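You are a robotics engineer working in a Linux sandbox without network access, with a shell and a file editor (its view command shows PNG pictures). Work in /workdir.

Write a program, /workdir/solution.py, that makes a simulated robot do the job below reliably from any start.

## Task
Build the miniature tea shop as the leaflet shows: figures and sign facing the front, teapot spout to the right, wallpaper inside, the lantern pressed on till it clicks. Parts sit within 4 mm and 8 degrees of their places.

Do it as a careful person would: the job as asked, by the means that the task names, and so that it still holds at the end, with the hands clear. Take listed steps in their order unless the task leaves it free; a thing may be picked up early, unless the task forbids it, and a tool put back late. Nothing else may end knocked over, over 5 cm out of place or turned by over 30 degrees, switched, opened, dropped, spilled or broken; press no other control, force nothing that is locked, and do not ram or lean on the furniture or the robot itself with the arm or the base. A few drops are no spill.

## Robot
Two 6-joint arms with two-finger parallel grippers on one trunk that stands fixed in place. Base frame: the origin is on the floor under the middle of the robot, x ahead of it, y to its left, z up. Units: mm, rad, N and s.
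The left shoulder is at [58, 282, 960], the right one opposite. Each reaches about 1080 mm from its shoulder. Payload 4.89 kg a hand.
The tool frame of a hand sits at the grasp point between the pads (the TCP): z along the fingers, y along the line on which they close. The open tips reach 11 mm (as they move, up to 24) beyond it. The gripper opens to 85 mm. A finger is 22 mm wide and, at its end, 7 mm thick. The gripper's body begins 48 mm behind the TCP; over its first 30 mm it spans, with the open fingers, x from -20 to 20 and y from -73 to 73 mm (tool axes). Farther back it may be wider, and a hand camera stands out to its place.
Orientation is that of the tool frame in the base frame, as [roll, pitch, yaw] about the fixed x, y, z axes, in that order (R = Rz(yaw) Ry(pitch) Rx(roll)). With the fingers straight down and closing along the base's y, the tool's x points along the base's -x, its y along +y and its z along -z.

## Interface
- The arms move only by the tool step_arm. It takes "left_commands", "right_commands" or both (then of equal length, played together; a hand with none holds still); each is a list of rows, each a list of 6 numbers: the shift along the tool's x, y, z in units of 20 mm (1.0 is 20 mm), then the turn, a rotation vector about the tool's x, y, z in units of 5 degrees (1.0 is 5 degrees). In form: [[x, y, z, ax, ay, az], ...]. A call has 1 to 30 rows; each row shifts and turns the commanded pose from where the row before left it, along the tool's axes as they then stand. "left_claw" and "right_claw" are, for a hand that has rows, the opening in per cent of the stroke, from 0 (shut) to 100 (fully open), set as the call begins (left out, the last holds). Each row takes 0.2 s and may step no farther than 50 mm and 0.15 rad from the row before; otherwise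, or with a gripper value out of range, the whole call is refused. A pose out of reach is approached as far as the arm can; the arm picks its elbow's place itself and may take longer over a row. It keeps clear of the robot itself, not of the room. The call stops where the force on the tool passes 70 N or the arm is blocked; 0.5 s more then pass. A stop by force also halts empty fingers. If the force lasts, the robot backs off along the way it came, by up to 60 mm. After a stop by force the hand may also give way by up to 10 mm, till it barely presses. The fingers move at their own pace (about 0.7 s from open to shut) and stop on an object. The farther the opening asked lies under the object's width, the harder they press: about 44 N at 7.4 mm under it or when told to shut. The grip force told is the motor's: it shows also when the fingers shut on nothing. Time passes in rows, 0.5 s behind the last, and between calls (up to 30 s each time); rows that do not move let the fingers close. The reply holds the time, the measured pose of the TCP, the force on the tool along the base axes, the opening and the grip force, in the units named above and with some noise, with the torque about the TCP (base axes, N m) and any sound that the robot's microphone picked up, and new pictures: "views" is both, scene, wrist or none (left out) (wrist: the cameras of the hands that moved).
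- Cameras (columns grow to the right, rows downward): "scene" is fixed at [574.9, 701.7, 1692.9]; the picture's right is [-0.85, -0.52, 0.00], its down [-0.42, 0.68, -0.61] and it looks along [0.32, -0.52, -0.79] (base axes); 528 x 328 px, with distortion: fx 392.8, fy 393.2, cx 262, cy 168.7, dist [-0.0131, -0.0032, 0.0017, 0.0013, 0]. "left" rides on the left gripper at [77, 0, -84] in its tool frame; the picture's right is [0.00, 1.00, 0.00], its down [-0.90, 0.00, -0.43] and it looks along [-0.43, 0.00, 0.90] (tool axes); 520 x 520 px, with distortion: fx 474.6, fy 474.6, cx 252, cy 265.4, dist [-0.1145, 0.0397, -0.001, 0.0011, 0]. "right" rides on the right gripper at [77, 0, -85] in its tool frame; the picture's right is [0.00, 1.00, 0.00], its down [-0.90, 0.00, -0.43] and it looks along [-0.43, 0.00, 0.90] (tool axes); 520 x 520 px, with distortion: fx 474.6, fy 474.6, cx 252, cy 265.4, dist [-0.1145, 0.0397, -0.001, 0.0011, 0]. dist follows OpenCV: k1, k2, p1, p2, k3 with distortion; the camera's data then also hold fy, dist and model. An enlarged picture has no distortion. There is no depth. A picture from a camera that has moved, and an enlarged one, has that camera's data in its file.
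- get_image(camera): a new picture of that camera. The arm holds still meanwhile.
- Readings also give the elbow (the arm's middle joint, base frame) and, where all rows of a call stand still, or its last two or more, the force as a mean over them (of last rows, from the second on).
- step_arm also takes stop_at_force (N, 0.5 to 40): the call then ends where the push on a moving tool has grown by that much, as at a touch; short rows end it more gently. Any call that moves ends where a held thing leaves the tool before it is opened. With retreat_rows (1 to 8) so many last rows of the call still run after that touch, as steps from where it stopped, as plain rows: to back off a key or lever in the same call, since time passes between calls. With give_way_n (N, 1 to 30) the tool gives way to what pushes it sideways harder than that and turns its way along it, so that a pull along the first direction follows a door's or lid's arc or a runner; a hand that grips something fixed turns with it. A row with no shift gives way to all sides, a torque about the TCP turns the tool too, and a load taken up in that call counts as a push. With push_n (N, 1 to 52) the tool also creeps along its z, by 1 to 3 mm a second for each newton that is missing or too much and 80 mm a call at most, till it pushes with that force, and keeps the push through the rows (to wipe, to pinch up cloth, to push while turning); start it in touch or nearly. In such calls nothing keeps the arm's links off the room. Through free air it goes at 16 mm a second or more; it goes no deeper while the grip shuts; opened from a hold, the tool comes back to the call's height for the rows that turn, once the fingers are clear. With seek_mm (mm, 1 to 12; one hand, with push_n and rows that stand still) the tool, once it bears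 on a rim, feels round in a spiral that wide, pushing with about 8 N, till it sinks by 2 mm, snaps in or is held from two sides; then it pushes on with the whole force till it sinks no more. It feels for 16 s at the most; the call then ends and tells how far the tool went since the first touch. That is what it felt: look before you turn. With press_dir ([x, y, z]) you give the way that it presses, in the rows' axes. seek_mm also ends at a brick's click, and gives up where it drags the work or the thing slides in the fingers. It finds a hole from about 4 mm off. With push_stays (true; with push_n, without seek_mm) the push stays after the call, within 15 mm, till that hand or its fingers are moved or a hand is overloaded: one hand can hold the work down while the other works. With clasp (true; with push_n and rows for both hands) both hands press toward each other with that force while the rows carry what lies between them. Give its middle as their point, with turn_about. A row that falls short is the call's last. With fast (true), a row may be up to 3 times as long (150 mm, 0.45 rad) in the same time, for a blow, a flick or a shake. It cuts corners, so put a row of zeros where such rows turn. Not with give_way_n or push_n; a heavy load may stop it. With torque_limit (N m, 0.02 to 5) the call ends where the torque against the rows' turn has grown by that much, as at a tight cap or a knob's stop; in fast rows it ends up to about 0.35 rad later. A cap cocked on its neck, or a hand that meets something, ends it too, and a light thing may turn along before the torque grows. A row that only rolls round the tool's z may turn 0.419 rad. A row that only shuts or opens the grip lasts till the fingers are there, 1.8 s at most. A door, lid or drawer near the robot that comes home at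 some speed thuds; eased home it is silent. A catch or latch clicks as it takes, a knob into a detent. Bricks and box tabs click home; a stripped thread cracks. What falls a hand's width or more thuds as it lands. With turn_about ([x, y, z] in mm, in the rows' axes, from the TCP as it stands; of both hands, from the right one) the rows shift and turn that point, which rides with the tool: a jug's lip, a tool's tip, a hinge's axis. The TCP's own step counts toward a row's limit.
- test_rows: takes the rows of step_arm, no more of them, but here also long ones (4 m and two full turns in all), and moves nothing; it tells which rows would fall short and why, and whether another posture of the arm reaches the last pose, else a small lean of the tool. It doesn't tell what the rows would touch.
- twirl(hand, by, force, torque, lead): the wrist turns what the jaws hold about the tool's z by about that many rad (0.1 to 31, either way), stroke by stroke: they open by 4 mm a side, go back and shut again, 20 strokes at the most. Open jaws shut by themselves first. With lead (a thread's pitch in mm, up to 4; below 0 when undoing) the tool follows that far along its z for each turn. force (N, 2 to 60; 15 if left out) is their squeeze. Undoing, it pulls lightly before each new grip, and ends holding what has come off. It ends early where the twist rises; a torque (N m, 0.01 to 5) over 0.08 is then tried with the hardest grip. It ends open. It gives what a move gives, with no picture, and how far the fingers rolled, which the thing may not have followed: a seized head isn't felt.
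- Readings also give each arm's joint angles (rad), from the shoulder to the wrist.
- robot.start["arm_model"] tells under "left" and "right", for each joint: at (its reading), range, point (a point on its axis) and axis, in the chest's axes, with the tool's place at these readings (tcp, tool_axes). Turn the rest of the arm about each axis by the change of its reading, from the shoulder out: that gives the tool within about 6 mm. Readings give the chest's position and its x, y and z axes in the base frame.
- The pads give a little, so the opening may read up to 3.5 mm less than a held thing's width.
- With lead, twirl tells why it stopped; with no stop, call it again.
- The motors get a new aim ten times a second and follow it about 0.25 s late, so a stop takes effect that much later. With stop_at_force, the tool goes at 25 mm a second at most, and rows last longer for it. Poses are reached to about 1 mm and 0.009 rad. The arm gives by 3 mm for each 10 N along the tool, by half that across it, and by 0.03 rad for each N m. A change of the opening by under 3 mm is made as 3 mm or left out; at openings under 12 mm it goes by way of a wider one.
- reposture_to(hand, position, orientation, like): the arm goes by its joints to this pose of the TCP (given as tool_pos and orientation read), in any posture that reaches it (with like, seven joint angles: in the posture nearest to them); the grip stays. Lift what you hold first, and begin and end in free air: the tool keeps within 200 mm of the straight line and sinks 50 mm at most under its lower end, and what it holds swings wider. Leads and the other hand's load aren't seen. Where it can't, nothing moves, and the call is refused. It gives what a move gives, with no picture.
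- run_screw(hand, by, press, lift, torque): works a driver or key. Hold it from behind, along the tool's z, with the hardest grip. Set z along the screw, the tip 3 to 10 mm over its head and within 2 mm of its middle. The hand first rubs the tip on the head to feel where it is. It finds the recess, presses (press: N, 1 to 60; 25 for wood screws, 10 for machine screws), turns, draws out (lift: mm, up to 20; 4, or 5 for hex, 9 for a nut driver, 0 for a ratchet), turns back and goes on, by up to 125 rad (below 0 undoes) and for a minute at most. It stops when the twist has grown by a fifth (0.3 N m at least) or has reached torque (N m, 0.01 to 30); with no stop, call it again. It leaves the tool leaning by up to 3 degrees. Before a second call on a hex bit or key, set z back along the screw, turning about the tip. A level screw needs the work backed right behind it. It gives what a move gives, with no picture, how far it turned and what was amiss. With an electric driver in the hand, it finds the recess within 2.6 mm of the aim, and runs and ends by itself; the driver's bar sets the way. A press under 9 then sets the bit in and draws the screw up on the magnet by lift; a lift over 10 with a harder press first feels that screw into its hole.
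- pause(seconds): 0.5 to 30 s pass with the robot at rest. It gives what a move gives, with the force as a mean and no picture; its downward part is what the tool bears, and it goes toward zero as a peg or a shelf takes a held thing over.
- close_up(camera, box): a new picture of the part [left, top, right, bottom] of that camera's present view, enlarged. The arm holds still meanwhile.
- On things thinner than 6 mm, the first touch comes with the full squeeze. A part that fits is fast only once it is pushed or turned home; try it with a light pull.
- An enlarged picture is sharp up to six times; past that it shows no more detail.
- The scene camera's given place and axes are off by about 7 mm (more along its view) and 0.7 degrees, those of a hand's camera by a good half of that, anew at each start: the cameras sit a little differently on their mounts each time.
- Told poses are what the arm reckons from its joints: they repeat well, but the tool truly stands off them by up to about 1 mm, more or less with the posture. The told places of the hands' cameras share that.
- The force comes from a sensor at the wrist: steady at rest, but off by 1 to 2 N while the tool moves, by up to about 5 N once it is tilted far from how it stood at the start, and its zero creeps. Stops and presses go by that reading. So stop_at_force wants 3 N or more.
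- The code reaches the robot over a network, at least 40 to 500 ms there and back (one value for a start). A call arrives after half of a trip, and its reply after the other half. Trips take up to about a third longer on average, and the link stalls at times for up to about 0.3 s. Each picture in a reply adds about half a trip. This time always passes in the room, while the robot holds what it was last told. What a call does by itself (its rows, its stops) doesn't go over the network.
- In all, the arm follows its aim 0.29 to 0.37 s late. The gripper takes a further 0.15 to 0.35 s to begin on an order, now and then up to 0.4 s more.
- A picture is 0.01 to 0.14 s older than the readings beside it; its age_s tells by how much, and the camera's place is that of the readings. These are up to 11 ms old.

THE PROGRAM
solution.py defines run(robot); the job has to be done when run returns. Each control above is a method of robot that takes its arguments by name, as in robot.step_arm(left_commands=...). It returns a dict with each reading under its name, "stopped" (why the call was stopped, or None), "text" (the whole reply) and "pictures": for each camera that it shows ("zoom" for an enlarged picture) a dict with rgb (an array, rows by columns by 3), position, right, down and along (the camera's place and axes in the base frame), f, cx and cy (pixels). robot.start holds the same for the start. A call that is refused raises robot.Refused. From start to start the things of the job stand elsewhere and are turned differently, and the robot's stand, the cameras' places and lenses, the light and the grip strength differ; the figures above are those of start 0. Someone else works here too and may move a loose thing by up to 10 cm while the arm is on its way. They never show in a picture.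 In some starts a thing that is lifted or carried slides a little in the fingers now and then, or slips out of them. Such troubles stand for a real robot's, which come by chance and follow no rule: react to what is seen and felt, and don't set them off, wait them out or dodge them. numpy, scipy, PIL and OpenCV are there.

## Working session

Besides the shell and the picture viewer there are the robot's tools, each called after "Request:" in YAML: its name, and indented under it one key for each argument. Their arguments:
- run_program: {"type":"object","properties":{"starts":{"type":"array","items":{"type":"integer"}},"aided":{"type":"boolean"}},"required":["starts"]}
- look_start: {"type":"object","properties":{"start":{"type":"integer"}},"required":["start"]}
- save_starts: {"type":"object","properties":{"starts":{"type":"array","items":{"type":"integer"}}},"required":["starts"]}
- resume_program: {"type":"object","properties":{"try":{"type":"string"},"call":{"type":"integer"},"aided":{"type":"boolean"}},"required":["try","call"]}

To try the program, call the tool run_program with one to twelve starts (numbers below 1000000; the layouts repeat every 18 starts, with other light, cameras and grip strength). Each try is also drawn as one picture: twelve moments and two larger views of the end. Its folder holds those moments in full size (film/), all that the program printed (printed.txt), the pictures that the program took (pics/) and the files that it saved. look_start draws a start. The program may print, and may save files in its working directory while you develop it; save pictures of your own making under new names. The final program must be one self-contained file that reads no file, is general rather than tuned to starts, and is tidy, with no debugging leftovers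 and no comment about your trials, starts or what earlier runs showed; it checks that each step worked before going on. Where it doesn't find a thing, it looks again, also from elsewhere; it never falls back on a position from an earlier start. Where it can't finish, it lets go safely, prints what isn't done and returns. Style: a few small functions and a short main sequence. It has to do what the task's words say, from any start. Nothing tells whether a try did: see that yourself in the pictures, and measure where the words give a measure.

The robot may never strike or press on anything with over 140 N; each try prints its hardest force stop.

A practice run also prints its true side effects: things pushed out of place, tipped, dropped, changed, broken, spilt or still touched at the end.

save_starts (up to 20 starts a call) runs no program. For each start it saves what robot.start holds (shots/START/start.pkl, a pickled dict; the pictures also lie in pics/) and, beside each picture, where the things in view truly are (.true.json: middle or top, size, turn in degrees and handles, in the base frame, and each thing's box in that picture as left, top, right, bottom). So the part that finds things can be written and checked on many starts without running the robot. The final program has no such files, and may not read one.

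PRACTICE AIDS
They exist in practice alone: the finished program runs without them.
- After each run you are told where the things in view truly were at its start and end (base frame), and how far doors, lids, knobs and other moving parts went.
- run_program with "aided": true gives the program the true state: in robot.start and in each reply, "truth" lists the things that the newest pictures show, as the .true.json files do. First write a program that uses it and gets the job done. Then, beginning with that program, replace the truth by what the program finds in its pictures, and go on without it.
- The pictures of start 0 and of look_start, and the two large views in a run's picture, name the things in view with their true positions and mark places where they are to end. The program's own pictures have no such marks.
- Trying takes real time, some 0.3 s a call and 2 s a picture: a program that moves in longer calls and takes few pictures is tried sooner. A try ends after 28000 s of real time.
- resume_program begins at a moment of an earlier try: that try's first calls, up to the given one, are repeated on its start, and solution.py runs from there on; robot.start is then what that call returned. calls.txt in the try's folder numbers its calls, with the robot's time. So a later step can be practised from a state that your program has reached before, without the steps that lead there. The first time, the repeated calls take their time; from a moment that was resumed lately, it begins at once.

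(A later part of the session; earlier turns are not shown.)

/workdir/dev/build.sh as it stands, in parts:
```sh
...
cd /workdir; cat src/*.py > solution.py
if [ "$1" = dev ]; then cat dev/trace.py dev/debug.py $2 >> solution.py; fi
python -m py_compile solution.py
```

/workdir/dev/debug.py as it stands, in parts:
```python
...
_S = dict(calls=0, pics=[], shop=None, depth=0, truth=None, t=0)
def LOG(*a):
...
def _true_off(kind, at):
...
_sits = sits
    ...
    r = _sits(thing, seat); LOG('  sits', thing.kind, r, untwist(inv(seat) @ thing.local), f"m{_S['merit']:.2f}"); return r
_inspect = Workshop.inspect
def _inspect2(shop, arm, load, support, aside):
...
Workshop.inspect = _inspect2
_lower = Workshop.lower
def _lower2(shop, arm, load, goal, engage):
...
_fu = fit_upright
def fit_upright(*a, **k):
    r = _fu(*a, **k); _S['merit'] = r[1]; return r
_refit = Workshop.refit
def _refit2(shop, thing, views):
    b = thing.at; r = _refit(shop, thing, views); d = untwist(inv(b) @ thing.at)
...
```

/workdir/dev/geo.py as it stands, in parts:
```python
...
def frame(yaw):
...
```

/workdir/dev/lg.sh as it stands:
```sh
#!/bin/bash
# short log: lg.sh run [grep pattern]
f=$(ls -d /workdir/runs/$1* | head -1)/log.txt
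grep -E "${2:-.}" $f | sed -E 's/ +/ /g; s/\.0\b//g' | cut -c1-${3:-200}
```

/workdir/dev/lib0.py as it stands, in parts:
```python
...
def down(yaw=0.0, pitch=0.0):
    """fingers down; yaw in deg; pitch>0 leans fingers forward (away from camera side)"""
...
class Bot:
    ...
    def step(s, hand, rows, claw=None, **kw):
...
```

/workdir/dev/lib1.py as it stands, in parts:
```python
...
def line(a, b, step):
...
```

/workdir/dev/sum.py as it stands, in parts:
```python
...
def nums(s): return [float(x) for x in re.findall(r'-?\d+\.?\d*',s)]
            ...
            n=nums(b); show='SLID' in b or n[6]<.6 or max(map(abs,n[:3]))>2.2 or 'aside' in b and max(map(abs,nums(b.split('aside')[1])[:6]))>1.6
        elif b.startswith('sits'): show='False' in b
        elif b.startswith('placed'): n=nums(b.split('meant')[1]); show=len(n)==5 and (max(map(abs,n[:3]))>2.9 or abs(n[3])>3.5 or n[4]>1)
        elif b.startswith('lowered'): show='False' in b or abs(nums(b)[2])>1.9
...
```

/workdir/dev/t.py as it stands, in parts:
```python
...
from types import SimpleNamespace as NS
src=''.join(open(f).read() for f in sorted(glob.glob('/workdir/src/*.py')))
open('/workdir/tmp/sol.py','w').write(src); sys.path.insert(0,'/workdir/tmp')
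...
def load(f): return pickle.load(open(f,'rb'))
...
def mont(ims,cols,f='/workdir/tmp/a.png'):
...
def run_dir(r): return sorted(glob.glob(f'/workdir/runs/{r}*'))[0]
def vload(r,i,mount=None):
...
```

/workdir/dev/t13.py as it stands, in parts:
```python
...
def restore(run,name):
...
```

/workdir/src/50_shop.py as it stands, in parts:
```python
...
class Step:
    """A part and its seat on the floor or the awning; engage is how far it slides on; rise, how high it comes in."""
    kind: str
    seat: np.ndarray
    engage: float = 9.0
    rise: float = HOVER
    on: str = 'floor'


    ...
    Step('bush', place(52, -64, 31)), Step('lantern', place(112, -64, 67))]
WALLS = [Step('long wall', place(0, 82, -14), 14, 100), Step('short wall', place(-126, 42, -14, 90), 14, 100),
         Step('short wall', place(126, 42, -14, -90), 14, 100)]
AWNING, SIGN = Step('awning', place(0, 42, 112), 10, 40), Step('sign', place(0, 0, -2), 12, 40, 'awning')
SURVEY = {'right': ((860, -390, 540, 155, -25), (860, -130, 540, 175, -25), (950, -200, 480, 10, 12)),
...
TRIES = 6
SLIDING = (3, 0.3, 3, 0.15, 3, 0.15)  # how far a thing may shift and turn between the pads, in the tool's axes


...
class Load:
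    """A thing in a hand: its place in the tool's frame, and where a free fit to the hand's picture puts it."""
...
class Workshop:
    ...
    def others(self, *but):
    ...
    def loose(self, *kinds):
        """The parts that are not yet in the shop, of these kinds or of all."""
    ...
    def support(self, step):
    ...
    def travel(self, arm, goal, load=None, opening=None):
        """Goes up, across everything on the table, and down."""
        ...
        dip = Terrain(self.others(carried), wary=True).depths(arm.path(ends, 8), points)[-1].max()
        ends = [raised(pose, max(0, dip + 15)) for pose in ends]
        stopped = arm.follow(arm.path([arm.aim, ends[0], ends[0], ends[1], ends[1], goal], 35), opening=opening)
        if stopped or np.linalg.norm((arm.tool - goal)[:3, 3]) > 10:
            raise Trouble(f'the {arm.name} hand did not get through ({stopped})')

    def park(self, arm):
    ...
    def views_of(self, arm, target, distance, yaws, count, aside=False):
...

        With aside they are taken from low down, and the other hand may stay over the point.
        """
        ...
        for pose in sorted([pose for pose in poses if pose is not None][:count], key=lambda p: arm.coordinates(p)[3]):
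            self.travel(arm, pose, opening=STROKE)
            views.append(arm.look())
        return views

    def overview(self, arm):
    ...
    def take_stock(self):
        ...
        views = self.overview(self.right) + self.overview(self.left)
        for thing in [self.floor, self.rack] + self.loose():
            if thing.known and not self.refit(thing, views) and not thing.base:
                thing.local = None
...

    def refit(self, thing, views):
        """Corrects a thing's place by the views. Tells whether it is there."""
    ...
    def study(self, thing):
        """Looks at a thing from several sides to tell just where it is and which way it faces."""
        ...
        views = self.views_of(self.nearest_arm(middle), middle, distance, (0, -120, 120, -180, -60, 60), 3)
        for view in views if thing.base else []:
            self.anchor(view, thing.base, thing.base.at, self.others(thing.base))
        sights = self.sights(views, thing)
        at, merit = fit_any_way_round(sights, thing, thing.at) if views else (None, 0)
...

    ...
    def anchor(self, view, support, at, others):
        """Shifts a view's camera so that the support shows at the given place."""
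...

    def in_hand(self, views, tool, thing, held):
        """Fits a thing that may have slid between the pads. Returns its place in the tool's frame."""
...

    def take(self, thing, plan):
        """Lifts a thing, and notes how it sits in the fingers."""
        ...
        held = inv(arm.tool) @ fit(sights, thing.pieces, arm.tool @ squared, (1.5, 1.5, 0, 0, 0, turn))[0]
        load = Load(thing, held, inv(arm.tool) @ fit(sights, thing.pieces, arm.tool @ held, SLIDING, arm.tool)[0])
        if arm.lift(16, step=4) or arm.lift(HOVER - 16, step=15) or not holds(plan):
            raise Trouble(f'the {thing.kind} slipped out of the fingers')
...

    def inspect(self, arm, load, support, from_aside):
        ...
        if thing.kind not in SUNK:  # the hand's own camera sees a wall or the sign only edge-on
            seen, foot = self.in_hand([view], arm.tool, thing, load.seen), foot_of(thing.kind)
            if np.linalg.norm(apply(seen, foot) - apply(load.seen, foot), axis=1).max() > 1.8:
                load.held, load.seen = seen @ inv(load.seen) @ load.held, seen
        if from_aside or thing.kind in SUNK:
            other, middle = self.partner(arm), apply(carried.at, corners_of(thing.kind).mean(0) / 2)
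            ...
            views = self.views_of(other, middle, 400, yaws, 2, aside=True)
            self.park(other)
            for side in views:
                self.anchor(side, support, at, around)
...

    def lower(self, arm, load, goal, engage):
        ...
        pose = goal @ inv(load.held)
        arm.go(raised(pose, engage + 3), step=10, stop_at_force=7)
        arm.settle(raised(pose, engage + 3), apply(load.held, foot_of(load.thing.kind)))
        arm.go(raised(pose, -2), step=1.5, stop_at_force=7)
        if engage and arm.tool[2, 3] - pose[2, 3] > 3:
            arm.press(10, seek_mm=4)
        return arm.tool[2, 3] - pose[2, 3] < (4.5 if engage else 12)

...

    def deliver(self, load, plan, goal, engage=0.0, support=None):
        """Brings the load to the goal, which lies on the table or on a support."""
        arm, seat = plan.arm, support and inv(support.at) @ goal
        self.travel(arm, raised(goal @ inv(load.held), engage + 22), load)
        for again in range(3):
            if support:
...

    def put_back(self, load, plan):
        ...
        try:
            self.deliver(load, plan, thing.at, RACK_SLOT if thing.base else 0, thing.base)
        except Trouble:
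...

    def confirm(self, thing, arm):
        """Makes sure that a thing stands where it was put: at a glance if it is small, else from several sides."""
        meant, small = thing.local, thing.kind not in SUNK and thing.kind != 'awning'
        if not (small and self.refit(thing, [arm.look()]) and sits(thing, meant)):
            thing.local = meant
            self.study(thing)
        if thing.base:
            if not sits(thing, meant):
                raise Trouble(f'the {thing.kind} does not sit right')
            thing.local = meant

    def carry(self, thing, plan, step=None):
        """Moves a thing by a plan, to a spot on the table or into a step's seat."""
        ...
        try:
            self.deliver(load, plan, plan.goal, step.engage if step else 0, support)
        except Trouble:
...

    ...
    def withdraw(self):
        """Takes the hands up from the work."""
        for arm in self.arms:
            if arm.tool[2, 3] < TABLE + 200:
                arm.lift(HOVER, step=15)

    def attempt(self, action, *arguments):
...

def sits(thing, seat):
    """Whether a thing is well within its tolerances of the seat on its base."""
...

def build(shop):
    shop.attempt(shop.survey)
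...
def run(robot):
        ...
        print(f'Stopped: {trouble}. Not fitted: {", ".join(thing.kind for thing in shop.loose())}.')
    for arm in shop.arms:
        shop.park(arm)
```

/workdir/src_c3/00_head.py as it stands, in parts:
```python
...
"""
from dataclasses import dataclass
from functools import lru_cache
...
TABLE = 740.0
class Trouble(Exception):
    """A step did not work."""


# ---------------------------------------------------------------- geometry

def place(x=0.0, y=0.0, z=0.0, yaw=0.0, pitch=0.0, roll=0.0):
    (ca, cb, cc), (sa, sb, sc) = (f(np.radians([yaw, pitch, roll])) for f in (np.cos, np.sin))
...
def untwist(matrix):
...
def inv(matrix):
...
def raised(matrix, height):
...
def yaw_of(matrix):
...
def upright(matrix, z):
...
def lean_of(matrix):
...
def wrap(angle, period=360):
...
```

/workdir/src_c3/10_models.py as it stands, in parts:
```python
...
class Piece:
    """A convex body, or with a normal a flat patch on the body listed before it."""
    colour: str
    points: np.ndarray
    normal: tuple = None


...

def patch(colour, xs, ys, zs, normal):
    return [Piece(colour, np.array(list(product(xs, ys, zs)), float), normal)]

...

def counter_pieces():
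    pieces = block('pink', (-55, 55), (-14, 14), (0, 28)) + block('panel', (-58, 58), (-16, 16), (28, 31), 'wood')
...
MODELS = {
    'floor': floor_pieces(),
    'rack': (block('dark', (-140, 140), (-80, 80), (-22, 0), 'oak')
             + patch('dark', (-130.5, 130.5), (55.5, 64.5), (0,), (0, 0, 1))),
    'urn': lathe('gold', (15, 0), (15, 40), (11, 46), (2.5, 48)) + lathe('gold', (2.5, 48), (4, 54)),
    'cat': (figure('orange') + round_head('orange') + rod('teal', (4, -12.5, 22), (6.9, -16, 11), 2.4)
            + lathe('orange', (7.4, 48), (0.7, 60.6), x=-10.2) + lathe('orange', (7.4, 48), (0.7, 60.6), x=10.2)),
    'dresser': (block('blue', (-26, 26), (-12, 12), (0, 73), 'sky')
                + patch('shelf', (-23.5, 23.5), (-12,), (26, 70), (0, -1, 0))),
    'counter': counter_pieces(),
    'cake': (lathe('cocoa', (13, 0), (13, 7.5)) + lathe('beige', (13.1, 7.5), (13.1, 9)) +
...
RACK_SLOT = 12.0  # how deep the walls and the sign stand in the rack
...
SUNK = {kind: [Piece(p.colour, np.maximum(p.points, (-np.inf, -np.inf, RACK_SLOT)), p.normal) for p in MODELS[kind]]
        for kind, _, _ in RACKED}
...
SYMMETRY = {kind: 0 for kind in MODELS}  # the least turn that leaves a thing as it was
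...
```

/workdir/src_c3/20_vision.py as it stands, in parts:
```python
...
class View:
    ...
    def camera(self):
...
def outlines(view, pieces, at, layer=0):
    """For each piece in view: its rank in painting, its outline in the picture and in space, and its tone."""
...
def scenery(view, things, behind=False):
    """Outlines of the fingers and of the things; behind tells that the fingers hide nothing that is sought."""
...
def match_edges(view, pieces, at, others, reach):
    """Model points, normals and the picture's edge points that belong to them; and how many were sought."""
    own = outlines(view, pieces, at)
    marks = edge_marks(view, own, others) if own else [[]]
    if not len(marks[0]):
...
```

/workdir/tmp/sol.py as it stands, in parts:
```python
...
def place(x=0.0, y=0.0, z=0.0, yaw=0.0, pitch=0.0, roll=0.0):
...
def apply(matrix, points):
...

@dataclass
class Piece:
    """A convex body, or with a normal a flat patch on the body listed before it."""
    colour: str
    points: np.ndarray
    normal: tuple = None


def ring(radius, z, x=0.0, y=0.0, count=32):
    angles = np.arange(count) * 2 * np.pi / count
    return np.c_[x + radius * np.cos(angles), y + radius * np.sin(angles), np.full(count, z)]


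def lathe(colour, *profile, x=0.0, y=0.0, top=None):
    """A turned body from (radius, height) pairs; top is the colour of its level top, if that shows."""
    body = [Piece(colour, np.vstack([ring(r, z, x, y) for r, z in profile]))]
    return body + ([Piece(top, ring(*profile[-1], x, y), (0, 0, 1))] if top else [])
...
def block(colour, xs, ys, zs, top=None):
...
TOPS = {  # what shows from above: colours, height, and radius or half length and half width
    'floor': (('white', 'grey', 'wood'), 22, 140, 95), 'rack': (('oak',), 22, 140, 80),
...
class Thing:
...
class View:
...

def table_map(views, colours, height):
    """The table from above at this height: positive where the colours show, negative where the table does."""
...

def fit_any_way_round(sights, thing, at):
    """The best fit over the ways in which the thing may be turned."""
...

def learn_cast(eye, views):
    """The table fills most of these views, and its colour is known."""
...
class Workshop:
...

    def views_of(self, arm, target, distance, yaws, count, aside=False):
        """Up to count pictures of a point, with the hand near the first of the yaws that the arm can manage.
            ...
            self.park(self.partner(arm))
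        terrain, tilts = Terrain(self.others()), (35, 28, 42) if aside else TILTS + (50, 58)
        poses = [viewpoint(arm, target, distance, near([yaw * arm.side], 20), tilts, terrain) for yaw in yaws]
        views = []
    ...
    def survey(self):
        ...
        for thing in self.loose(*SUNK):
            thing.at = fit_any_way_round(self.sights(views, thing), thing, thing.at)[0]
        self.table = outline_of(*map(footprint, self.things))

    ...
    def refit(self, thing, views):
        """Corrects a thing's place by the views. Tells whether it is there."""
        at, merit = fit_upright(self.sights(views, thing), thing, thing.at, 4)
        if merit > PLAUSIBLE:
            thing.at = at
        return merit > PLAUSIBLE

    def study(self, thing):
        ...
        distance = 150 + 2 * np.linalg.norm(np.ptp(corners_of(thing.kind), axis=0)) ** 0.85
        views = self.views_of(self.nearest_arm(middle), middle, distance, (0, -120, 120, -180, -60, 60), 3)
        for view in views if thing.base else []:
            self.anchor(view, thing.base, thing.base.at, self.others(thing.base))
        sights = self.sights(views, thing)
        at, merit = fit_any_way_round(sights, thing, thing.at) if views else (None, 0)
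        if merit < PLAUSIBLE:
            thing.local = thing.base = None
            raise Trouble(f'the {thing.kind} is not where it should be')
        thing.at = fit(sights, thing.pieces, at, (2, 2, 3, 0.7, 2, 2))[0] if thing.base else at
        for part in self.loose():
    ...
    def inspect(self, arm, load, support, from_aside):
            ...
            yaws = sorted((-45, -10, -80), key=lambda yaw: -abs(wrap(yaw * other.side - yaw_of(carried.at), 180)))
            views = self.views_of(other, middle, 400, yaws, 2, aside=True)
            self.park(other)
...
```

View /workdir/tmp/a.png

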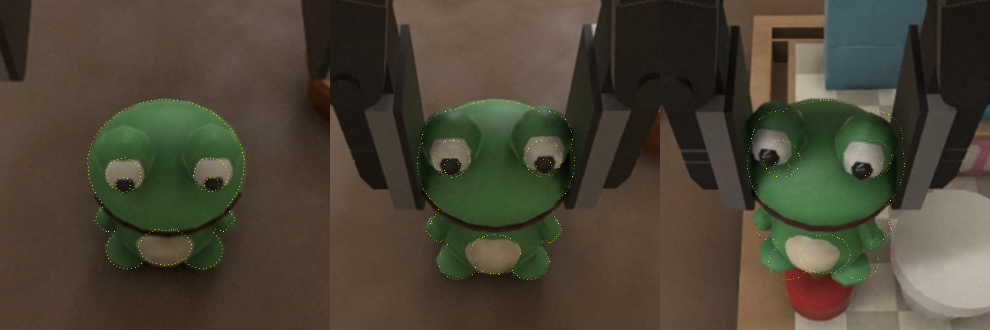

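```bash
cd /workdir && bash dev/lg.sh 019_start64 . 200 | sed -n '/install long wall/,/checkpoint 17/p' | grep -E "inspect |~|lowered|sits|placed" | grep -v claw; cd dev; cat > t15.py <<'E'
from t import *
# rectified front of the dresser
for r,i in (('019_start57',52),('019_start57',48)):
    v=vload(r,i); th=[t for t in v.things if t.kind=='dresser'][0]
    at=fit([(v,[])],block('blue',(-26,26),(-12,12),(0,73),'sky'),th.at@place(yaw=180),(3,3,0,0,0,4))[0]
    X,Z=np.meshgrid(np.arange(-30,30,.125),np.arange(76,-2,-.125))
    uv,_=v.project(apply(at,np.dstack([X,0*X-8,Z])))
    im=cv2.remap(v.rgb,uv.astype('f4'),None,1); 
    gain=np.exp(0)
    print([[im[int((76-z)*8),int((x+30)*8)].round().astype(int).tolist() for x in(-14,0,14)] for z in(54,33)], im[int((76-64)*8),240].round(), im[int((76-12)*8),140].round(),v.eye.cast, np.median(v.rgb[v.shown],0))
    im=np.clip(im,0,255).astype('u1')[...,::-1].copy()
    for z in range(0,76,10): cv2.line(im,(0,(76-z)*8),(15,(76-z)*8),(0,255,255))
    for x in range(-20,21,10): cv2.line(im,((x+30)*8,0),((x+30)*8,15),(0,255,255))
    globals().setdefault('ims',[]).append(im)
mont(ims,2)
E
python t15.py
```

```text
[530|1413] inspect floor [ 0.6 -0.3 0. -0. 0.1 -0. ] 0.86 aside [-0.4 -0.6 0.2 -0.2 0.2 0.1] [0.75, 0.66, 0.73] true [-0. -0.9 -0.3 -0.5 0. ]
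[535|1422] ~ left {'stop_at_force': 7} pos [797.8, -4.3, 882.7] F [1, -0.4, -1] T [0.03, 0.11, -0.02] open 8 stopped in row 9 (left hand): touch
[536|1440] ~ left {'push_n': 10, 'seek_mm': 4} pos [799.8, -8.1, 871.8] F [6.3, 6, 5.5] T [0.54, 0.24, -1.02] open 8.8 the left tool went since the first touch: [1.9, -3.5, -0.8]
[536|1440] lowered long wall True [-2.4 2.6 -0.8 -0.3 0.3 1.2]
[547|1474] sits long wall True [ 0.1 -0.6 0.7 -0.2 0.1 -0. ] m0.25
[547|1474] placed long wall true-meant [ 1. -1.4 0. -1. 0. ]
[564|1523] inspect floor [-2.7 2.4 -0.1 0. -0. -0.6] 0.57 aside [ 1. -0.4 -0.9 -0.1 -1.1 0.1] [0.82, 0.5, 0.55] true None
[569|1532] ~ left {'stop_at_force': 7} pos [922.8, 38, 893.8] F [1.7, -0.3, 3] T [0.15, 0.14, -0.17] open 8 stopped in row 8 (left hand): touch
[570|1544] ~ left {'push_n': 10, 'seek_mm': 4} pos [923.9, 34.5, 880.3] F [1.4, -0.3, 3.9] T [0.18, 0.23, -0.2] open 8 the left tool went since the first touch: [1.2, -3.7, -13.5] | stopped in row 4 (
[570|1544] lowered short wall True [ 4.3 0.6 -0.5 0.1 -0.3 -2.4]
[580|1574] sits short wall True [ 0.3 -0.5 -0.3 -0.2 -0.2 -0.3] m0.18
[580|1574] placed short wall true-meant None
[[[111, 92, 30], [43, 70, 98], [116, 70, 81]], [[103, 58, 24], [30, 76, 77], [84, 25, 25]]] [17. 32. 47.] [ 79.  97. 100.] [0.   0.01 0.02] [105.21  89.04  75.09]
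[[[111, 93, 32], [39, 64, 93], [99, 62, 72]], [[97, 56, 25], [29, 72, 73], [75, 26, 27]]] [18. 36. 55.] [ 84. 101. 105.] [0.   0.01 0.02] [98.   81.16 67.03]
```

View /workdir/tmp/a.png

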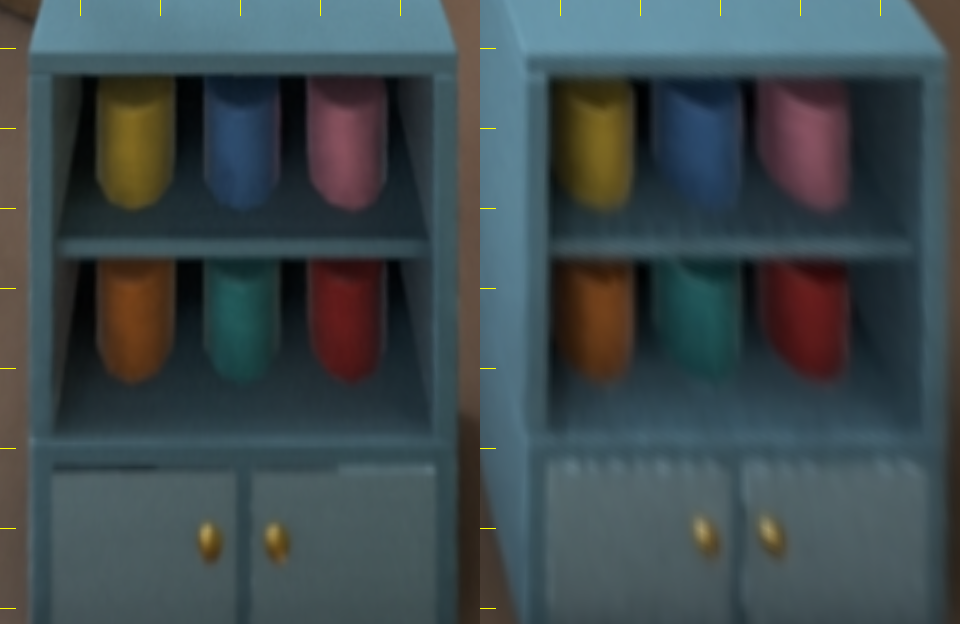

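```bash
cd /workdir && python - <<'E'
def sub(f,a,b):
    s=open(f).read(); assert s.count(a)==1,(f,a,s.count(a)); open(f,'w').write(s.replace(a,b))
def between(f,a,b,new):
    s=open(f).read(); i=s.index(a); j=s.index(b,i); open(f,'w').write(s[:i]+new+s[j:])
H,M,V,S='src/00_head.py','src/10_models.py','src/20_vision.py','src/50_shop.py'
sub(H,'from dataclasses','from contextlib import suppress\nfrom dataclasses')
sub(H,'''    """A step did not work."""
''','''    """A step did not work."""


class Blocked(Trouble):
    """An arm stopped short without touching anything, as it does when the other arm is in its way."""
''')
sub(M,'''    """A convex body, or with a normal a flat patch on the body listed before it."""
    colour: str
    points: np.ndarray
    normal: tuple = None
''','''    """A convex body, or with a normal a flat patch on the body listed before it; vague if only its colour counts."""
    colour: str
    points: np.ndarray
    normal: tuple = None
    vague: bool = False
''')
sub(M,'''def patch(colour, xs, ys, zs, normal):
    return [Piece(colour, np.array(list(product(xs, ys, zs)), float), normal)]''','''def patch(colour, xs, ys, zs, normal, vague=False):
    return [Piece(colour, np.array(list(product(xs, ys, zs)), float), normal, vague)]''')
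sub(M,'''def counter_pieces():''','''def dresser_pieces():
    pieces = block('blue', (-26, 26), (-12, 12), (0, 73), 'sky')
    for zs, cups in (((50, 70), ('gold', 'pink')), ((26, 48), ('rust', 'maroon'))):
        pieces += patch('shelf', (-23.5, 23.5), (-12,), zs, (0, -1, 0), vague=True)
        for colour, xs in zip(cups, ((-18, -9), (9, 18))):
            pieces += patch(colour, xs, (-12,), (zs[1] - 13, zs[1]), (0, -1, 0), vague=True)
    return pieces


def counter_pieces():''')
between(M,"    'dresser': (block","    'counter': counter","    'dresser': dresser_pieces(),\n")
sub(V,'''    own = outlines(view, pieces, at)
    marks''','''    own = outlines(view, [piece for piece in pieces if not piece.vague], at)
    marks''')
# ---- shop
sub(S,'''    """A part and its seat on the floor or the awning; engage is how far it slides on; rise, how high it comes in."""
    kind: str
    seat: np.ndarray
    engage: float = 9.0
    rise: float = HOVER
''','''    """A part and its seat on the floor or the awning.

    engage is how far it slides on; rise, how high it comes in; berth, how far in front of the seat it comes down.
    """
    kind: str
    seat: np.ndarray
    engage: float = 9.0
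    rise: float = HOVER
    berth: float = 0.0
''')
sub(S,'''WALLS = [Step('long wall', place(0, 82, -14), 14, 100), Step('short wall', place(-126, 42, -14, 90), 14, 100),
         Step('short wall', place(126, 42, -14, -90), 14, 100)]
AWNING, SIGN = Step('awning', place(0, 42, 112), 10, 40), Step('sign', place(0, 0, -2), 12, 40, 'awning')''',
'''WALLS = [Step('long wall', place(0, 82, -14), 14, 100), Step('short wall', place(-126, 42, -14, 90), 14, 100, 20),
         Step('short wall', place(126, 42, -14, -90), 14, 100, 20)]
AWNING, SIGN = Step('awning', place(0, 42, 112), 10, 40), Step('sign', place(0, 0, -2), 12, 40, on='awning')''')
sub(S,'''SLIDING = (3, 0.3, 3, 0.15, 3, 0.15)  # how far a thing may shift and turn between the pads, in the tool's axes
''','''DROPS = (0, 5, 10, 15)  # how far a thing may have slid down between the pads
ROLLING = ('cat', 'frog', 'rabbit', 'teapot')  # what has a front and may roll between the pads
''')
sub(S,'''        ends = [raised(pose, max(0, dip + 15)) for pose in ends]
        stopped = arm.follow(arm.path([arm.aim, ends[0], ends[0], ends[1], ends[1], goal], 35), opening=opening)
        if stopped or np.linalg.norm((arm.tool - goal)[:3, 3]) > 10:
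            raise Trouble(f'the {arm.name} hand did not get through ({stopped})')
''','''        up, over = (raised(pose, max(0, dip + (25 if load else 15))) for pose in ends)
        stopped = arm.follow(arm.path([arm.aim, up, up, over, over, over if load else goal], 35), opening=opening)
        if load and not stopped and np.linalg.norm((arm.tool - over)[:3, 3]) < 100:
            stopped = arm.go(goal, step=10, stop_at_force=7)
        if stopped:
            raise Trouble(f'the {arm.name} hand was stopped on its way ({stopped})')
        if np.linalg.norm((arm.tool - goal)[:3, 3]) > 10:
            raise Blocked(f'the {arm.name} hand did not get through')
''')
sub(S,'''            self.travel(arm, pose, opening=STROKE)
            views.append(arm.look())
        return views
''','''            with suppress(Blocked):
                self.travel(arm, pose, opening=STROKE)
                views.append(arm.look())
        if aside:
            self.park(arm)
        return views
''')
sub(S,"With aside they are taken from low down, and the other hand may stay over the point.","With aside they are taken from low down, while the other hand stays over the point.")
sub(S,'''        for thing in [self.floor, self.rack] + self.loose():
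''','''        if self.floor.known:  # its chequer fits in more than one place
            sights, places = self.sights(views, self.floor), [self.floor.at] + candidates(views, 'floor', 1)
            self.floor.at = max((fit_any_way_round(sights, self.floor, at) for at in places), key=lambda f: f[1])[0]
        for thing in [self.rack] + self.loose():
''')
sub(S,'''        for view in views if thing.base else []:
            self.anchor(view, thing.base, thing.base.at, self.others(thing.base))
''','''        if thing.base and views:
            self.refit(thing.base, views)
            for view in views:
                self.anchor(view, thing.base, thing.base.at, self.others(thing.base))
''')
between(S,'    def in_hand(self','    def take(self','''    def in_hand(self, views, tool, thing, held, drops=DROPS):
        """Fits a thing that may have slid between the pads. Returns its place in the tool's frame."""
        sights = [(view, scenery(view, self.others(thing), behind=True)) for view in views]
        pieces, pivot = MODELS[thing.kind], upright(tool, tool[2, 3])
        freedom, fits = (3, 0.4, 3, 0.15, 3, 4 if thing.kind in ROLLING else 0.25), []
        for drop, way in product(drops, {(0, 0, -1), tuple(tool[:3, 2].round(1))}):
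            at, share, _ = fit(sights, pieces, place(*np.multiply(drop, way)) @ tool @ held, freedom, pivot)
            fits.append((share * colour_share(sights, pieces, at) * (1 if drop else 1.1), at))
        return inv(tool) @ max(fits, key=lambda entry: entry[0])[1]

''')
sub(S,'''        load = Load(thing, held, inv(arm.tool) @ fit(sights, thing.pieces, arm.tool @ held, SLIDING, arm.tool)[0])
''','''        load = Load(thing, held, self.in_hand([view], arm.tool, thing, held, (0,)))
''')
sub(S,'''            seen, foot = self.in_hand([view], arm.tool, thing, load.seen), foot_of(thing.kind)
            if np.linalg.norm(apply(seen, foot) - apply(load.seen, foot), axis=1).max() > 1.8:
                load.held, load.seen = seen @ inv(load.seen) @ load.held, seen
''','''            seen = self.in_hand([view], arm.tool, thing, load.seen)
            if not sits(thing.kind, seen, load.seen, 1.8, 3):
                load.held, load.seen = seen @ inv(load.seen) @ load.held, seen
''')
sub(S,'''            self.park(other)
''','')
sub(S,'''        arm.go(raised(pose, engage + 3), step=10, stop_at_force=7)
        arm.settle(raised(pose, engage + 3), apply(load.held, foot_of(load.thing.kind)))
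        arm.go(raised(pose, -2), step=1.5, stop_at_force=7)
''','''        if not arm.go(raised(pose, engage + 3), step=10, stop_at_force=7):
            arm.settle(raised(pose, engage + 3), apply(load.held, foot_of(load.thing.kind)))
            arm.go(raised(pose, -2), step=1.5, stop_at_force=7)
''')
sub(S,"(4.5 if engage else 12)","(4.5 if engage else 20)")
sub(S,'''    def deliver(self, load, plan, goal, engage=0.0, support=None):
        """Brings the load to the goal, which lies on the table or on a support."""
        arm, seat = plan.arm, support and inv(support.at) @ goal
        self.travel(arm, raised(goal @ inv(load.held), engage + 22), load)
''','''    def deliver(self, load, plan, goal, support=None, engage=0.0, berth=0.0):
        """Brings the load to the goal, which lies on the table or on a support."""
        arm, seat = plan.arm, support and inv(support.at) @ goal
        hover = support.at @ place(y=-berth) @ seat if support else goal
        self.travel(arm, raised(hover @ inv(load.held), engage + 24), load)
''')
sub(S,"thing.at, RACK_SLOT if thing.base else 0, thing.base)","thing.at, thing.base, RACK_SLOT if thing.base else 0)")
sub(S,"            self.deliver(load, plan, plan.goal, step.engage if step else 0, support)","            self.deliver(load, plan, plan.goal, *((support, step.engage, step.berth) if step else ()))")
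between(S,'    def confirm(self','    def carry(self','''    def confirm(self, thing, arm):
        """Makes sure that a thing stands where it was put: at a glance if it is round, else from several sides."""
        meant = thing.local
        if SYMMETRY[thing.kind] or not (self.refit(thing, [arm.look()]) and sits(thing.kind, thing.local, meant)):
            thing.local = meant
            self.study(thing)
        if thing.base:
            if not sits(thing.kind, thing.local, meant):
                raise Trouble(f'the {thing.kind} does not sit right')
            thing.local = meant

''')
between(S,'def sits(thing','def build(','''def sits(kind, at, meant, shift=3.0, angle=5.0):
    """Whether a thing's foot is within the shift, and its turn and lean are within the angle, of what is meant."""
    off, foot = inv(meant) @ at, foot_of(kind)
    turn = wrap(yaw_of(off), SYMMETRY[kind]) if SYMMETRY[kind] else 0
    return np.linalg.norm(apply(off, foot) - foot, axis=1).max() < shift and max(abs(turn), lean_of(off)) < angle


''')
sub(S,'''        """Takes the hands up from the work."""
        for arm in self.arms:
            if arm.tool[2, 3] < TABLE + 200:
                arm.lift(HOVER, step=15)
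''','''        """Takes the hands up from the work and aside; one may have to wait for the other."""
        for arm in self.arms:
            if arm.tool[2, 3] < TABLE + 200:
                arm.lift(HOVER, step=15)
        for arm in self.arms * 2:
            with suppress(Trouble):
                self.park(arm)
''')
sub(S,'''    for arm in shop.arms:
        shop.park(arm)
''','''    shop.withdraw()
''')
D='dev/debug.py'
between(D,'def sits(thing','_inspect = W','''def sits(kind, at, meant, *a):
    r = _sits(kind, at, meant, *a)
    if not a: LOG('  sits', kind, r, untwist(inv(meant) @ at))
    return r
''')
between(D,'_inspect = Workshop.inspect','_lower = W','''_inspect, _locate, _in_hand = Workshop.inspect, Workshop.locate, Workshop.in_hand
def _spy(f, store):
    def g(*a, **k):
        fit0, out = globals()['fit'], []
        def spy(*a, **k): out.append(fit0(*a, **k)); return out[-1]
        globals()['fit'] = spy
        try: r = f(*a, **k)
        finally: globals()['fit'] = fit0; _S.setdefault(store, []).append(round(max(o[1] for o in out), 2))
        _S[store + 'r'] = _S.get(store + 'r', []) + [r]
        return r
    return g
Workshop.locate, Workshop.in_hand = _spy(_locate, 'loc'), _spy(_in_hand, 'inh')
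def _inspect2(shop, arm, load, support, aside):
    old, oldheld, before = load.seen, load.held, support.at; _S.update(loc=[], inh=[], inhr=[])
    at = _inspect(shop, arm, load, support, aside)
    own = [] if load.thing.kind in SUNK else ['SLID' if load.seen is not old else 'still', untwist(inv(old) @ _S['inhr'][0])]
    LOG('  inspect', support.kind, untwist(inv(before) @ at), f"{_S['loc'][0]:.2f}", *own,
        *(['aside', untwist(inv(oldheld) @ load.held), _S['loc'][1:]] if len(_S['loc']) > 1 else []), _S['inh'], 'true', _true_off(load.thing.kind, arm.tool @ load.held))
    return at
Workshop.inspect = _inspect2
''')
E
cd dev; cat > t16.py <<'E'
from t import *
# dresser way round: every view that has the dresser in sight
for r in ('012','017','018_start38','018_start41','018_start50','019_start54','019_start57','019_start64'):
    out=[]
    for f in sorted(glob.glob(run_dir(r)+'/v*.pkl'))[20:70]:
        d=load(f)
        if d['by'][0] not in('views_of','confirm','carry','seize','study'): continue
        v=vload(r,int(f[-7:-4])); th=[t for t in v.things if t.kind=='dresser']; tr=[t for t in v.truth if t.kind=='dresser']
        if not th or not tr: continue
        uv,dep=v.project(apply(tr[0].at,(0,0,36)))
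        if abs(uv-290).max()>130 or dep>330: continue
        sights=[(v,scenery(v,[t for t in v.things if t is not th[0]]))]
        m=[fit_upright(sights,th[0],tr[0].at@place(yaw=a),4)[1] for a in (0,180)]
        e=apply(inv(tr[0].at),v.camera[:3,3])-(0,0,50); e/=np.linalg.norm(e)
        out.append(f'{-e[1]:+.1f}:{m[0]:.2f}/{m[1]:.2f}')
    print(r,*out)
E
python t16.py
```

```text
012 +0.3:0.80/0.82 -0.3:0.72/0.66 +0.0:0.93/0.93
017 -0.1:0.75/0.75
018_start38 -0.4:0.72/0.62 -0.1:0.93/0.92 +0.4:0.78/0.70 +0.6:0.69/0.57 +0.6:0.54/0.47 +0.2:0.69/0.72
018_start41 -0.0:0.97/0.97 -0.3:0.78/0.70 -0.0:0.97/0.97 +0.0:0.95/0.95 +0.0:0.96/0.96 +0.4:0.61/0.61 +0.4:0.57/0.56 +0.3:0.68/0.71
018_start50 -0.0:0.96/0.96 -0.3:0.72/0.63 +0.4:0.74/0.67 +0.4:0.80/0.71 +0.4:0.51/0.47 +0.3:0.56/0.55
019_start54 -0.1:0.92/0.88 +0.1:0.82/0.84 +0.1:0.85/0.89 -0.4:0.72/0.70 -0.4:0.85/0.73
019_start57 +0.2:0.87/0.91 +0.7:0.57/0.52 +0.1:0.82/0.83 -0.4:0.82/0.70 -0.4:0.83/0.72
019_start64 -0.3:0.89/0.83 +0.4:0.62/0.65 -0.0:0.93/0.93 -0.4:0.88/0.81 +0.0:0.81/0.81 +0.0:0.75/0.75 +0.3:0.56/0.59
```

```bash
cd /workdir/dev; cat > t16.py <<'E'
from t import *
def evid(sights,at):
    out=[]
    for (view,others),side in product(sights,(-1,1)):
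        shapes=outlines(view,patch('blue',(-21,21),(12*side,),(28,68),(0,side,0)),at)
        if shapes:
            px=view.raw_tones[(paint(shapes+others)[0]==0)&view.shown]
            if len(px)>30: out.append(f'{len(px)}:{np.linalg.norm(px.std(0)):.2f}')
    return out
for r in ('012','018_start38','018_start41','018_start50','019_start54','019_start57','019_start64'):
    out=[]
    for f in sorted(glob.glob(run_dir(r)+'/v*.pkl'))[20:70]:
        d=load(f)
        if d['by'][0] not in('views_of','confirm','carry','seize','study'): continue
        v=vload(r,int(f[-7:-4])); th=[t for t in v.things if t.kind=='dresser']; tr=[t for t in v.truth if t.kind=='dresser']
        if not th or not tr: continue
        uv,dep=v.project(apply(tr[0].at,(0,0,36)))
        if abs(uv-290).max()>130 or dep>330: continue
        sights=[(v,scenery(v,[t for t in v.things if t is not th[0]]))]
        P=[Piece(p.colour,p.points,p.normal,p.vague and p.colour!='shelf') for p in th[0].pieces]; m=[]
        for a in (0,180):
            at,share,n=fit(sights,P,tr[0].at@place(yaw=a),(4,4,0,0,0,6)); m.append(share*n*colour_share(sights,P,at))
            if a==0: a0=at
        e=apply(inv(tr[0].at),v.camera[:3,3])-(0,0,50); e/=np.linalg.norm(e)
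        out.append(f'{-e[1]:+.1f} {m[0]/m[1]:.2f} {"".join(evid(sights,a0))}|')
    print(r,*out)
E
python t16.py
```

```text
012 +0.3 0.90 2423:0.14| -0.3 1.83 2468:0.02| +0.0 1.00 |
018_start38 -0.4 1.73 2419:0.03| -0.1 1.02 150:0.07| +0.4 1.35 2879:0.35| +0.6 1.63 9868:0.48| +0.6 1.56 10093:0.44| +0.2 1.02 2387:0.07|
018_start41 -0.0 1.00 | -0.3 1.84 1857:0.02| -0.0 1.00 | +0.0 1.00 | +0.0 1.00 | +0.4 1.20 4779:0.36| +0.4 1.23 4669:0.31| +0.3 1.02 3669:0.13|
018_start50 -0.0 1.00 | -0.3 1.71 2116:0.01| +0.4 1.31 2594:0.34| +0.4 1.42 4780:0.35| +0.4 1.73 4874:0.35| +0.3 1.66 3394:0.13|
019_start54 -0.1 1.04 546:0.04| +0.1 0.81 267:0.11| +0.1 1.28 693:0.05| -0.4 1.54 4868:0.02| -0.4 1.75 4877:0.01|
019_start57 +0.2 1.27 963:0.06| +0.7 1.46 4757:0.52| +0.1 1.15 731:0.05| -0.4 1.76 4695:0.02| -0.4 1.74 3964:0.01|
019_start64 -0.3 1.90 1727:0.02| +0.4 1.22 2747:0.34| -0.0 1.00 | -0.4 1.58 2554:0.01| +0.0 1.00 | +0.0 1.00 | +0.3 1.14 3218:0.13|
```

```bash
cd /workdir && cat > dev/ed.py <<'E'
def sub(f,a,b):
    s=open(f).read(); assert s.count(a)==1,(f,a,s.count(a)); open(f,'w').write(s.replace(a,b))
def between(f,a,b,new):
    s=open(f).read(); i=s.index(a); j=s.index(b,i); open(f,'w').write(s[:i]+new+s[j:])
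H,M,V,Q,A,P,S,D=['/workdir/src/'+n+'.py' for n in '00_head 10_models 20_vision 25_search 30_arm 40_plan 50_shop'.split()]+['/workdir/dev/debug.py']
E
cd dev; python - <<'E'
from ed import *
sub(M,"zs, (0, -1, 0), vague=True)\n        for colour","zs, (0, -1, 0))\n        for colour")
between(Q,'def fit_upright','def table_map','''@dataclass
class Fit:
    """Where a model fits, how well (0 to 1), and on how many edge points."""
    at: np.ndarray
    merit: float
    count: int


def fit_upright(sights, thing, at, play=10.0):
    """Fits a thing that stands on something level."""
    turn = 0 if SYMMETRY[thing.kind] == 0 else 1.5 * play
    at, share, count = fit(sights, thing.pieces, at, (play, play, 0, 0, 0, turn))
    return Fit(at, share * colour_share(sights, thing.pieces, at) * min(count / 25, 1), count)


''')
between(Q,'def fit_any_way_round','def learn_cast','''def fit_any_way_round(sights, thing, *places):
    """The best fit at these places, over the ways in which the thing may be turned."""
    turns = [0] if SYMMETRY[thing.kind] < 360 else range(0, 360, 180 if len(TOPS[thing.kind]) == 4 else 30)
    origin = place(y=-60 if thing.kind == 'full rack' else 0)  # a full rack is spotted by its long wall
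    fits = [fit_upright(sights, thing, at @ place(yaw=turn) @ origin) for at in places for turn in turns]
    return max(fits, key=lambda found: found.merit * found.count)


def detect(views, sought, known):
    """Seeks things on the table among the known ones, and gives each that it finds its place."""
    sights, fits, kinds = [(view, scenery(view, known)) for view in views], [], [thing.kind for thing in sought]
    for kind in sorted(set(kinds)):
        for at in candidates(views, kind, 2 + kinds.count(kind)):
            fits.append((kind, fit_any_way_round(sights, Thing(kind), at)))
    for kind, found in sorted(fits, key=lambda entry: -entry[1].merit):
        taken = any(np.linalg.norm((thing.at - found.at)[:2, 3]) < 20 for thing in known + sought if thing.known)
        waiting = [thing for thing in sought if thing.kind == kind and not thing.known]
        if found.merit > CONVINCING and waiting and not taken:
            waiting[0].at = found.at


''')
sub(S,"thing, thing.at)[0]\n        self.table","thing, thing.at).at\n        self.table")
sub(S,'''            sights, places = self.sights(views, self.floor), [self.floor.at] + candidates(views, 'floor', 1)
            self.floor.at = max((fit_any_way_round(sights, self.floor, at) for at in places), key=lambda f: f[1])[0]
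''','''            places = [self.floor.at] + candidates(views, 'floor', 1)
            self.floor.at = fit_any_way_round(self.sights(views, self.floor), self.floor, *places).at
''')
sub(S,'''        at, merit = fit_upright(self.sights(views, thing), thing, thing.at, 4)
        if merit > PLAUSIBLE:
            thing.at = at
        return merit > PLAUSIBLE
''','''        found = fit_upright(self.sights(views, thing), thing, thing.at, 4)
        if found.merit > PLAUSIBLE:
            thing.at = found.at
        return found.merit > PLAUSIBLE
''')
sub(S,'''        at, merit = fit_any_way_round(sights, thing, thing.at) if views else (None, 0)
        if merit < PLAUSIBLE:
''','''        found = views and fit_any_way_round(sights, thing, thing.at)
        if not found or found.merit < PLAUSIBLE:
''')
sub(S,"fit(sights, thing.pieces, at, (2, 2, 3, 0.7, 2, 2))[0] if thing.base else at","fit(sights, thing.pieces, found.at, (2, 2, 3, 0.7, 2, 2))[0] if thing.base else found.at")
sub(S,'''        views = self.views_of(self.nearest_arm(middle), middle, distance, (0, -120, 120, -180, -60, 60), 3)
''','''        tilt = 20 if thing.kind == 'dresser' else 0  # its shelves do not show from above
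        views = self.views_of(self.nearest_arm(middle), middle, distance, (0, -120, 120, -180, -60, 60), 3, tilt)
''')
sub(S,"yaws, count, aside=False):","yaws, count, tilt=0, aside=False):")
sub(S,"With aside they are taken from low down, while the other hand stays over the point.","With aside the other hand stays over the point, and this one has to keep its tilt.")
sub(S,"        terrain, tilts = Terrain(self.others()), (35, 28, 42) if aside else TILTS + (50, 58)\n","        terrain = Terrain(self.others())\n        tilts = sorted(TILTS + (50, 58), key=lambda other: abs(other - tilt))[:3 if aside else None]\n")
sub(S,"yaws, 2, aside=True)","yaws, 2, 35, aside=True)")
sub(D,"_S['merit'] = r[1]; return r","_S['merit'] = r.merit; return r")
sub(D,"_refit = Workshop.refit\n","""_far = fit_any_way_round
def fit_any_way_round(sights, thing, *a):
    r = _far(sights, thing, *a)
    if sys._getframe(1).f_code.co_name in ('study', 'take_stock'): LOG('  way', thing.kind, f'm{r.merit:.2f}', untwist(inv(a[0]) @ r.at)[[0, 1, 5]], len(sights))
    return r
_refit = Workshop.refit
""")
s=open('sum.py').read()
s=s.replace("        elif b.startswith('sits')","        elif b.startswith('way'): n=nums(b); show=n[0]<.22 or max(map(abs,n[1:3]))>3.5 or abs(n[3])>5 or n[4]<3\n        elif b.startswith('sits')")
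s=s.replace("len(n)==5 and (max","len(n)==5 and (n.__setitem__(2,n[2]+3*('cake' in b)) or max")
open('sum.py','w').write(s)
E
cat > t17.py <<'E'
from t import *
from t13 import restore
# in-hand multi-start on all inspections; floor re-finding
for r in ('019_start54','019_start57','019_start64'):
    prev=None; out=[]
    for f in sorted(glob.glob(run_dir(r)+'/v*.pkl')):
        d=load(f); i=int(f[-7:-4])
        if d['by'][0]=='take': prev=i
        if d['by'][0]!='inspect' or i!=prev+1: continue
        a,b=vload(r,prev),vload(r,i)
        th=min(a.things,key=lambda t:np.linalg.norm(apply(t.at,(0,0,HOLDS[t.kind][0].z if t.kind in HOLDS else 999))-a.tool[:3,3])+50*(t.kind=='floor'))
        if th.kind in SUNK: continue
        s=NS(others=lambda t:[x for x in a.things if x is not th])
        held=inv(a.tool)@th.at; t0=time.time()
        seen=Workshop.in_hand(s,[a],a.tool,th,held,(0,)); now=Workshop.in_hand(s,[b],b.tool,th,seen)
        if not sits(th.kind,now,seen,1.8,3): out.append(f'{th.kind} {untwist(inv(seen)@now)}')
        else: out.append(th.kind[:3])
    print(r,*out,round(time.time()-t0,1))
for r,ix,ck in (('019_start56',range(21,27),'s'),):
    s=restore(r,ck); vs=[vload(r,i) for i in ix]
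    f=fit_any_way_round(s.sights(vs,s.floor),s.floor,s.floor.at,*candidates(vs,'floor',1)); print(f.at[:2,3],yaw_of(f.at),f.merit)
for r in ('019_start54','019_start57','019_start64'):
    s=restore(r,15); ix=[int(f[-7:-4]) for f in sorted(glob.glob(run_dir(r)+'/v*.pkl')) if load(f)['by'][0]=='overview'][-6:]; vs=[vload(r,i) for i in ix]
    for sh in ((0,0),(37,-38),(19.7,20.5)):
        old=s.floor.at; s.floor.at=old@place(*sh)
        f=fit_any_way_round(s.sights(vs,s.floor),s.floor,s.floor.at,*candidates(vs,'floor',1)); print(r,untwist(inv(old)@f.at),round(f.merit,2)); s.floor.at=old
E
python t17.py
```

```text
019_start54 urn cat dre cou cak teapot [-1.13  0.31  1.77  0.35  1.87  0.18] sto tab sto frog [ -0.67  -0.04  -0.31  -0.67   0.1  -10.32] fro rab pla lam bus lan 0.1
019_start57 urn cat [ 0.31  0.77 -1.47 -0.53 -0.01  3.89] dresser [ -0.22  -0.38 -11.31  -0.12  -0.05   0.2 ] cou cak tea sto tab sto fro rab pla lam bus lantern [ 0.62  0.04 -2.43  0.    1.31  0.  ] awn 0.2
019_start64 urn cat dre cou cak tea sto tab sto fro rab pla lam bus lan awn 0.2
[783.    83.57] -30.003028747463993 0.694883824111698
019_start54 [ 0.  0.  0.  0.  0. -0.] 0.53
019_start54 [-0.04 -0.    0.    0.    0.   -0.01] 0.32
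019_start54 [-0.03  0.06  0.    0.    0.   -0.03] 0.36
019_start57 [-0.  0.  0.  0.  0. -0.] 0.48
019_start57 [199.57 299.17   0.     0.     0.   -17.13] 0.06
019_start57 [19.57 20.49  0.    0.    0.    0.04] 0.09
019_start64 [-0. -0.  0.  0.  0. -0.] 0.53
019_start64 [ 0.09  0.02  0.    0.    0.   -0.01] 0.32
019_start64 [-0.03 -0.    0.    0.    0.   -0.  ] 0.35
```

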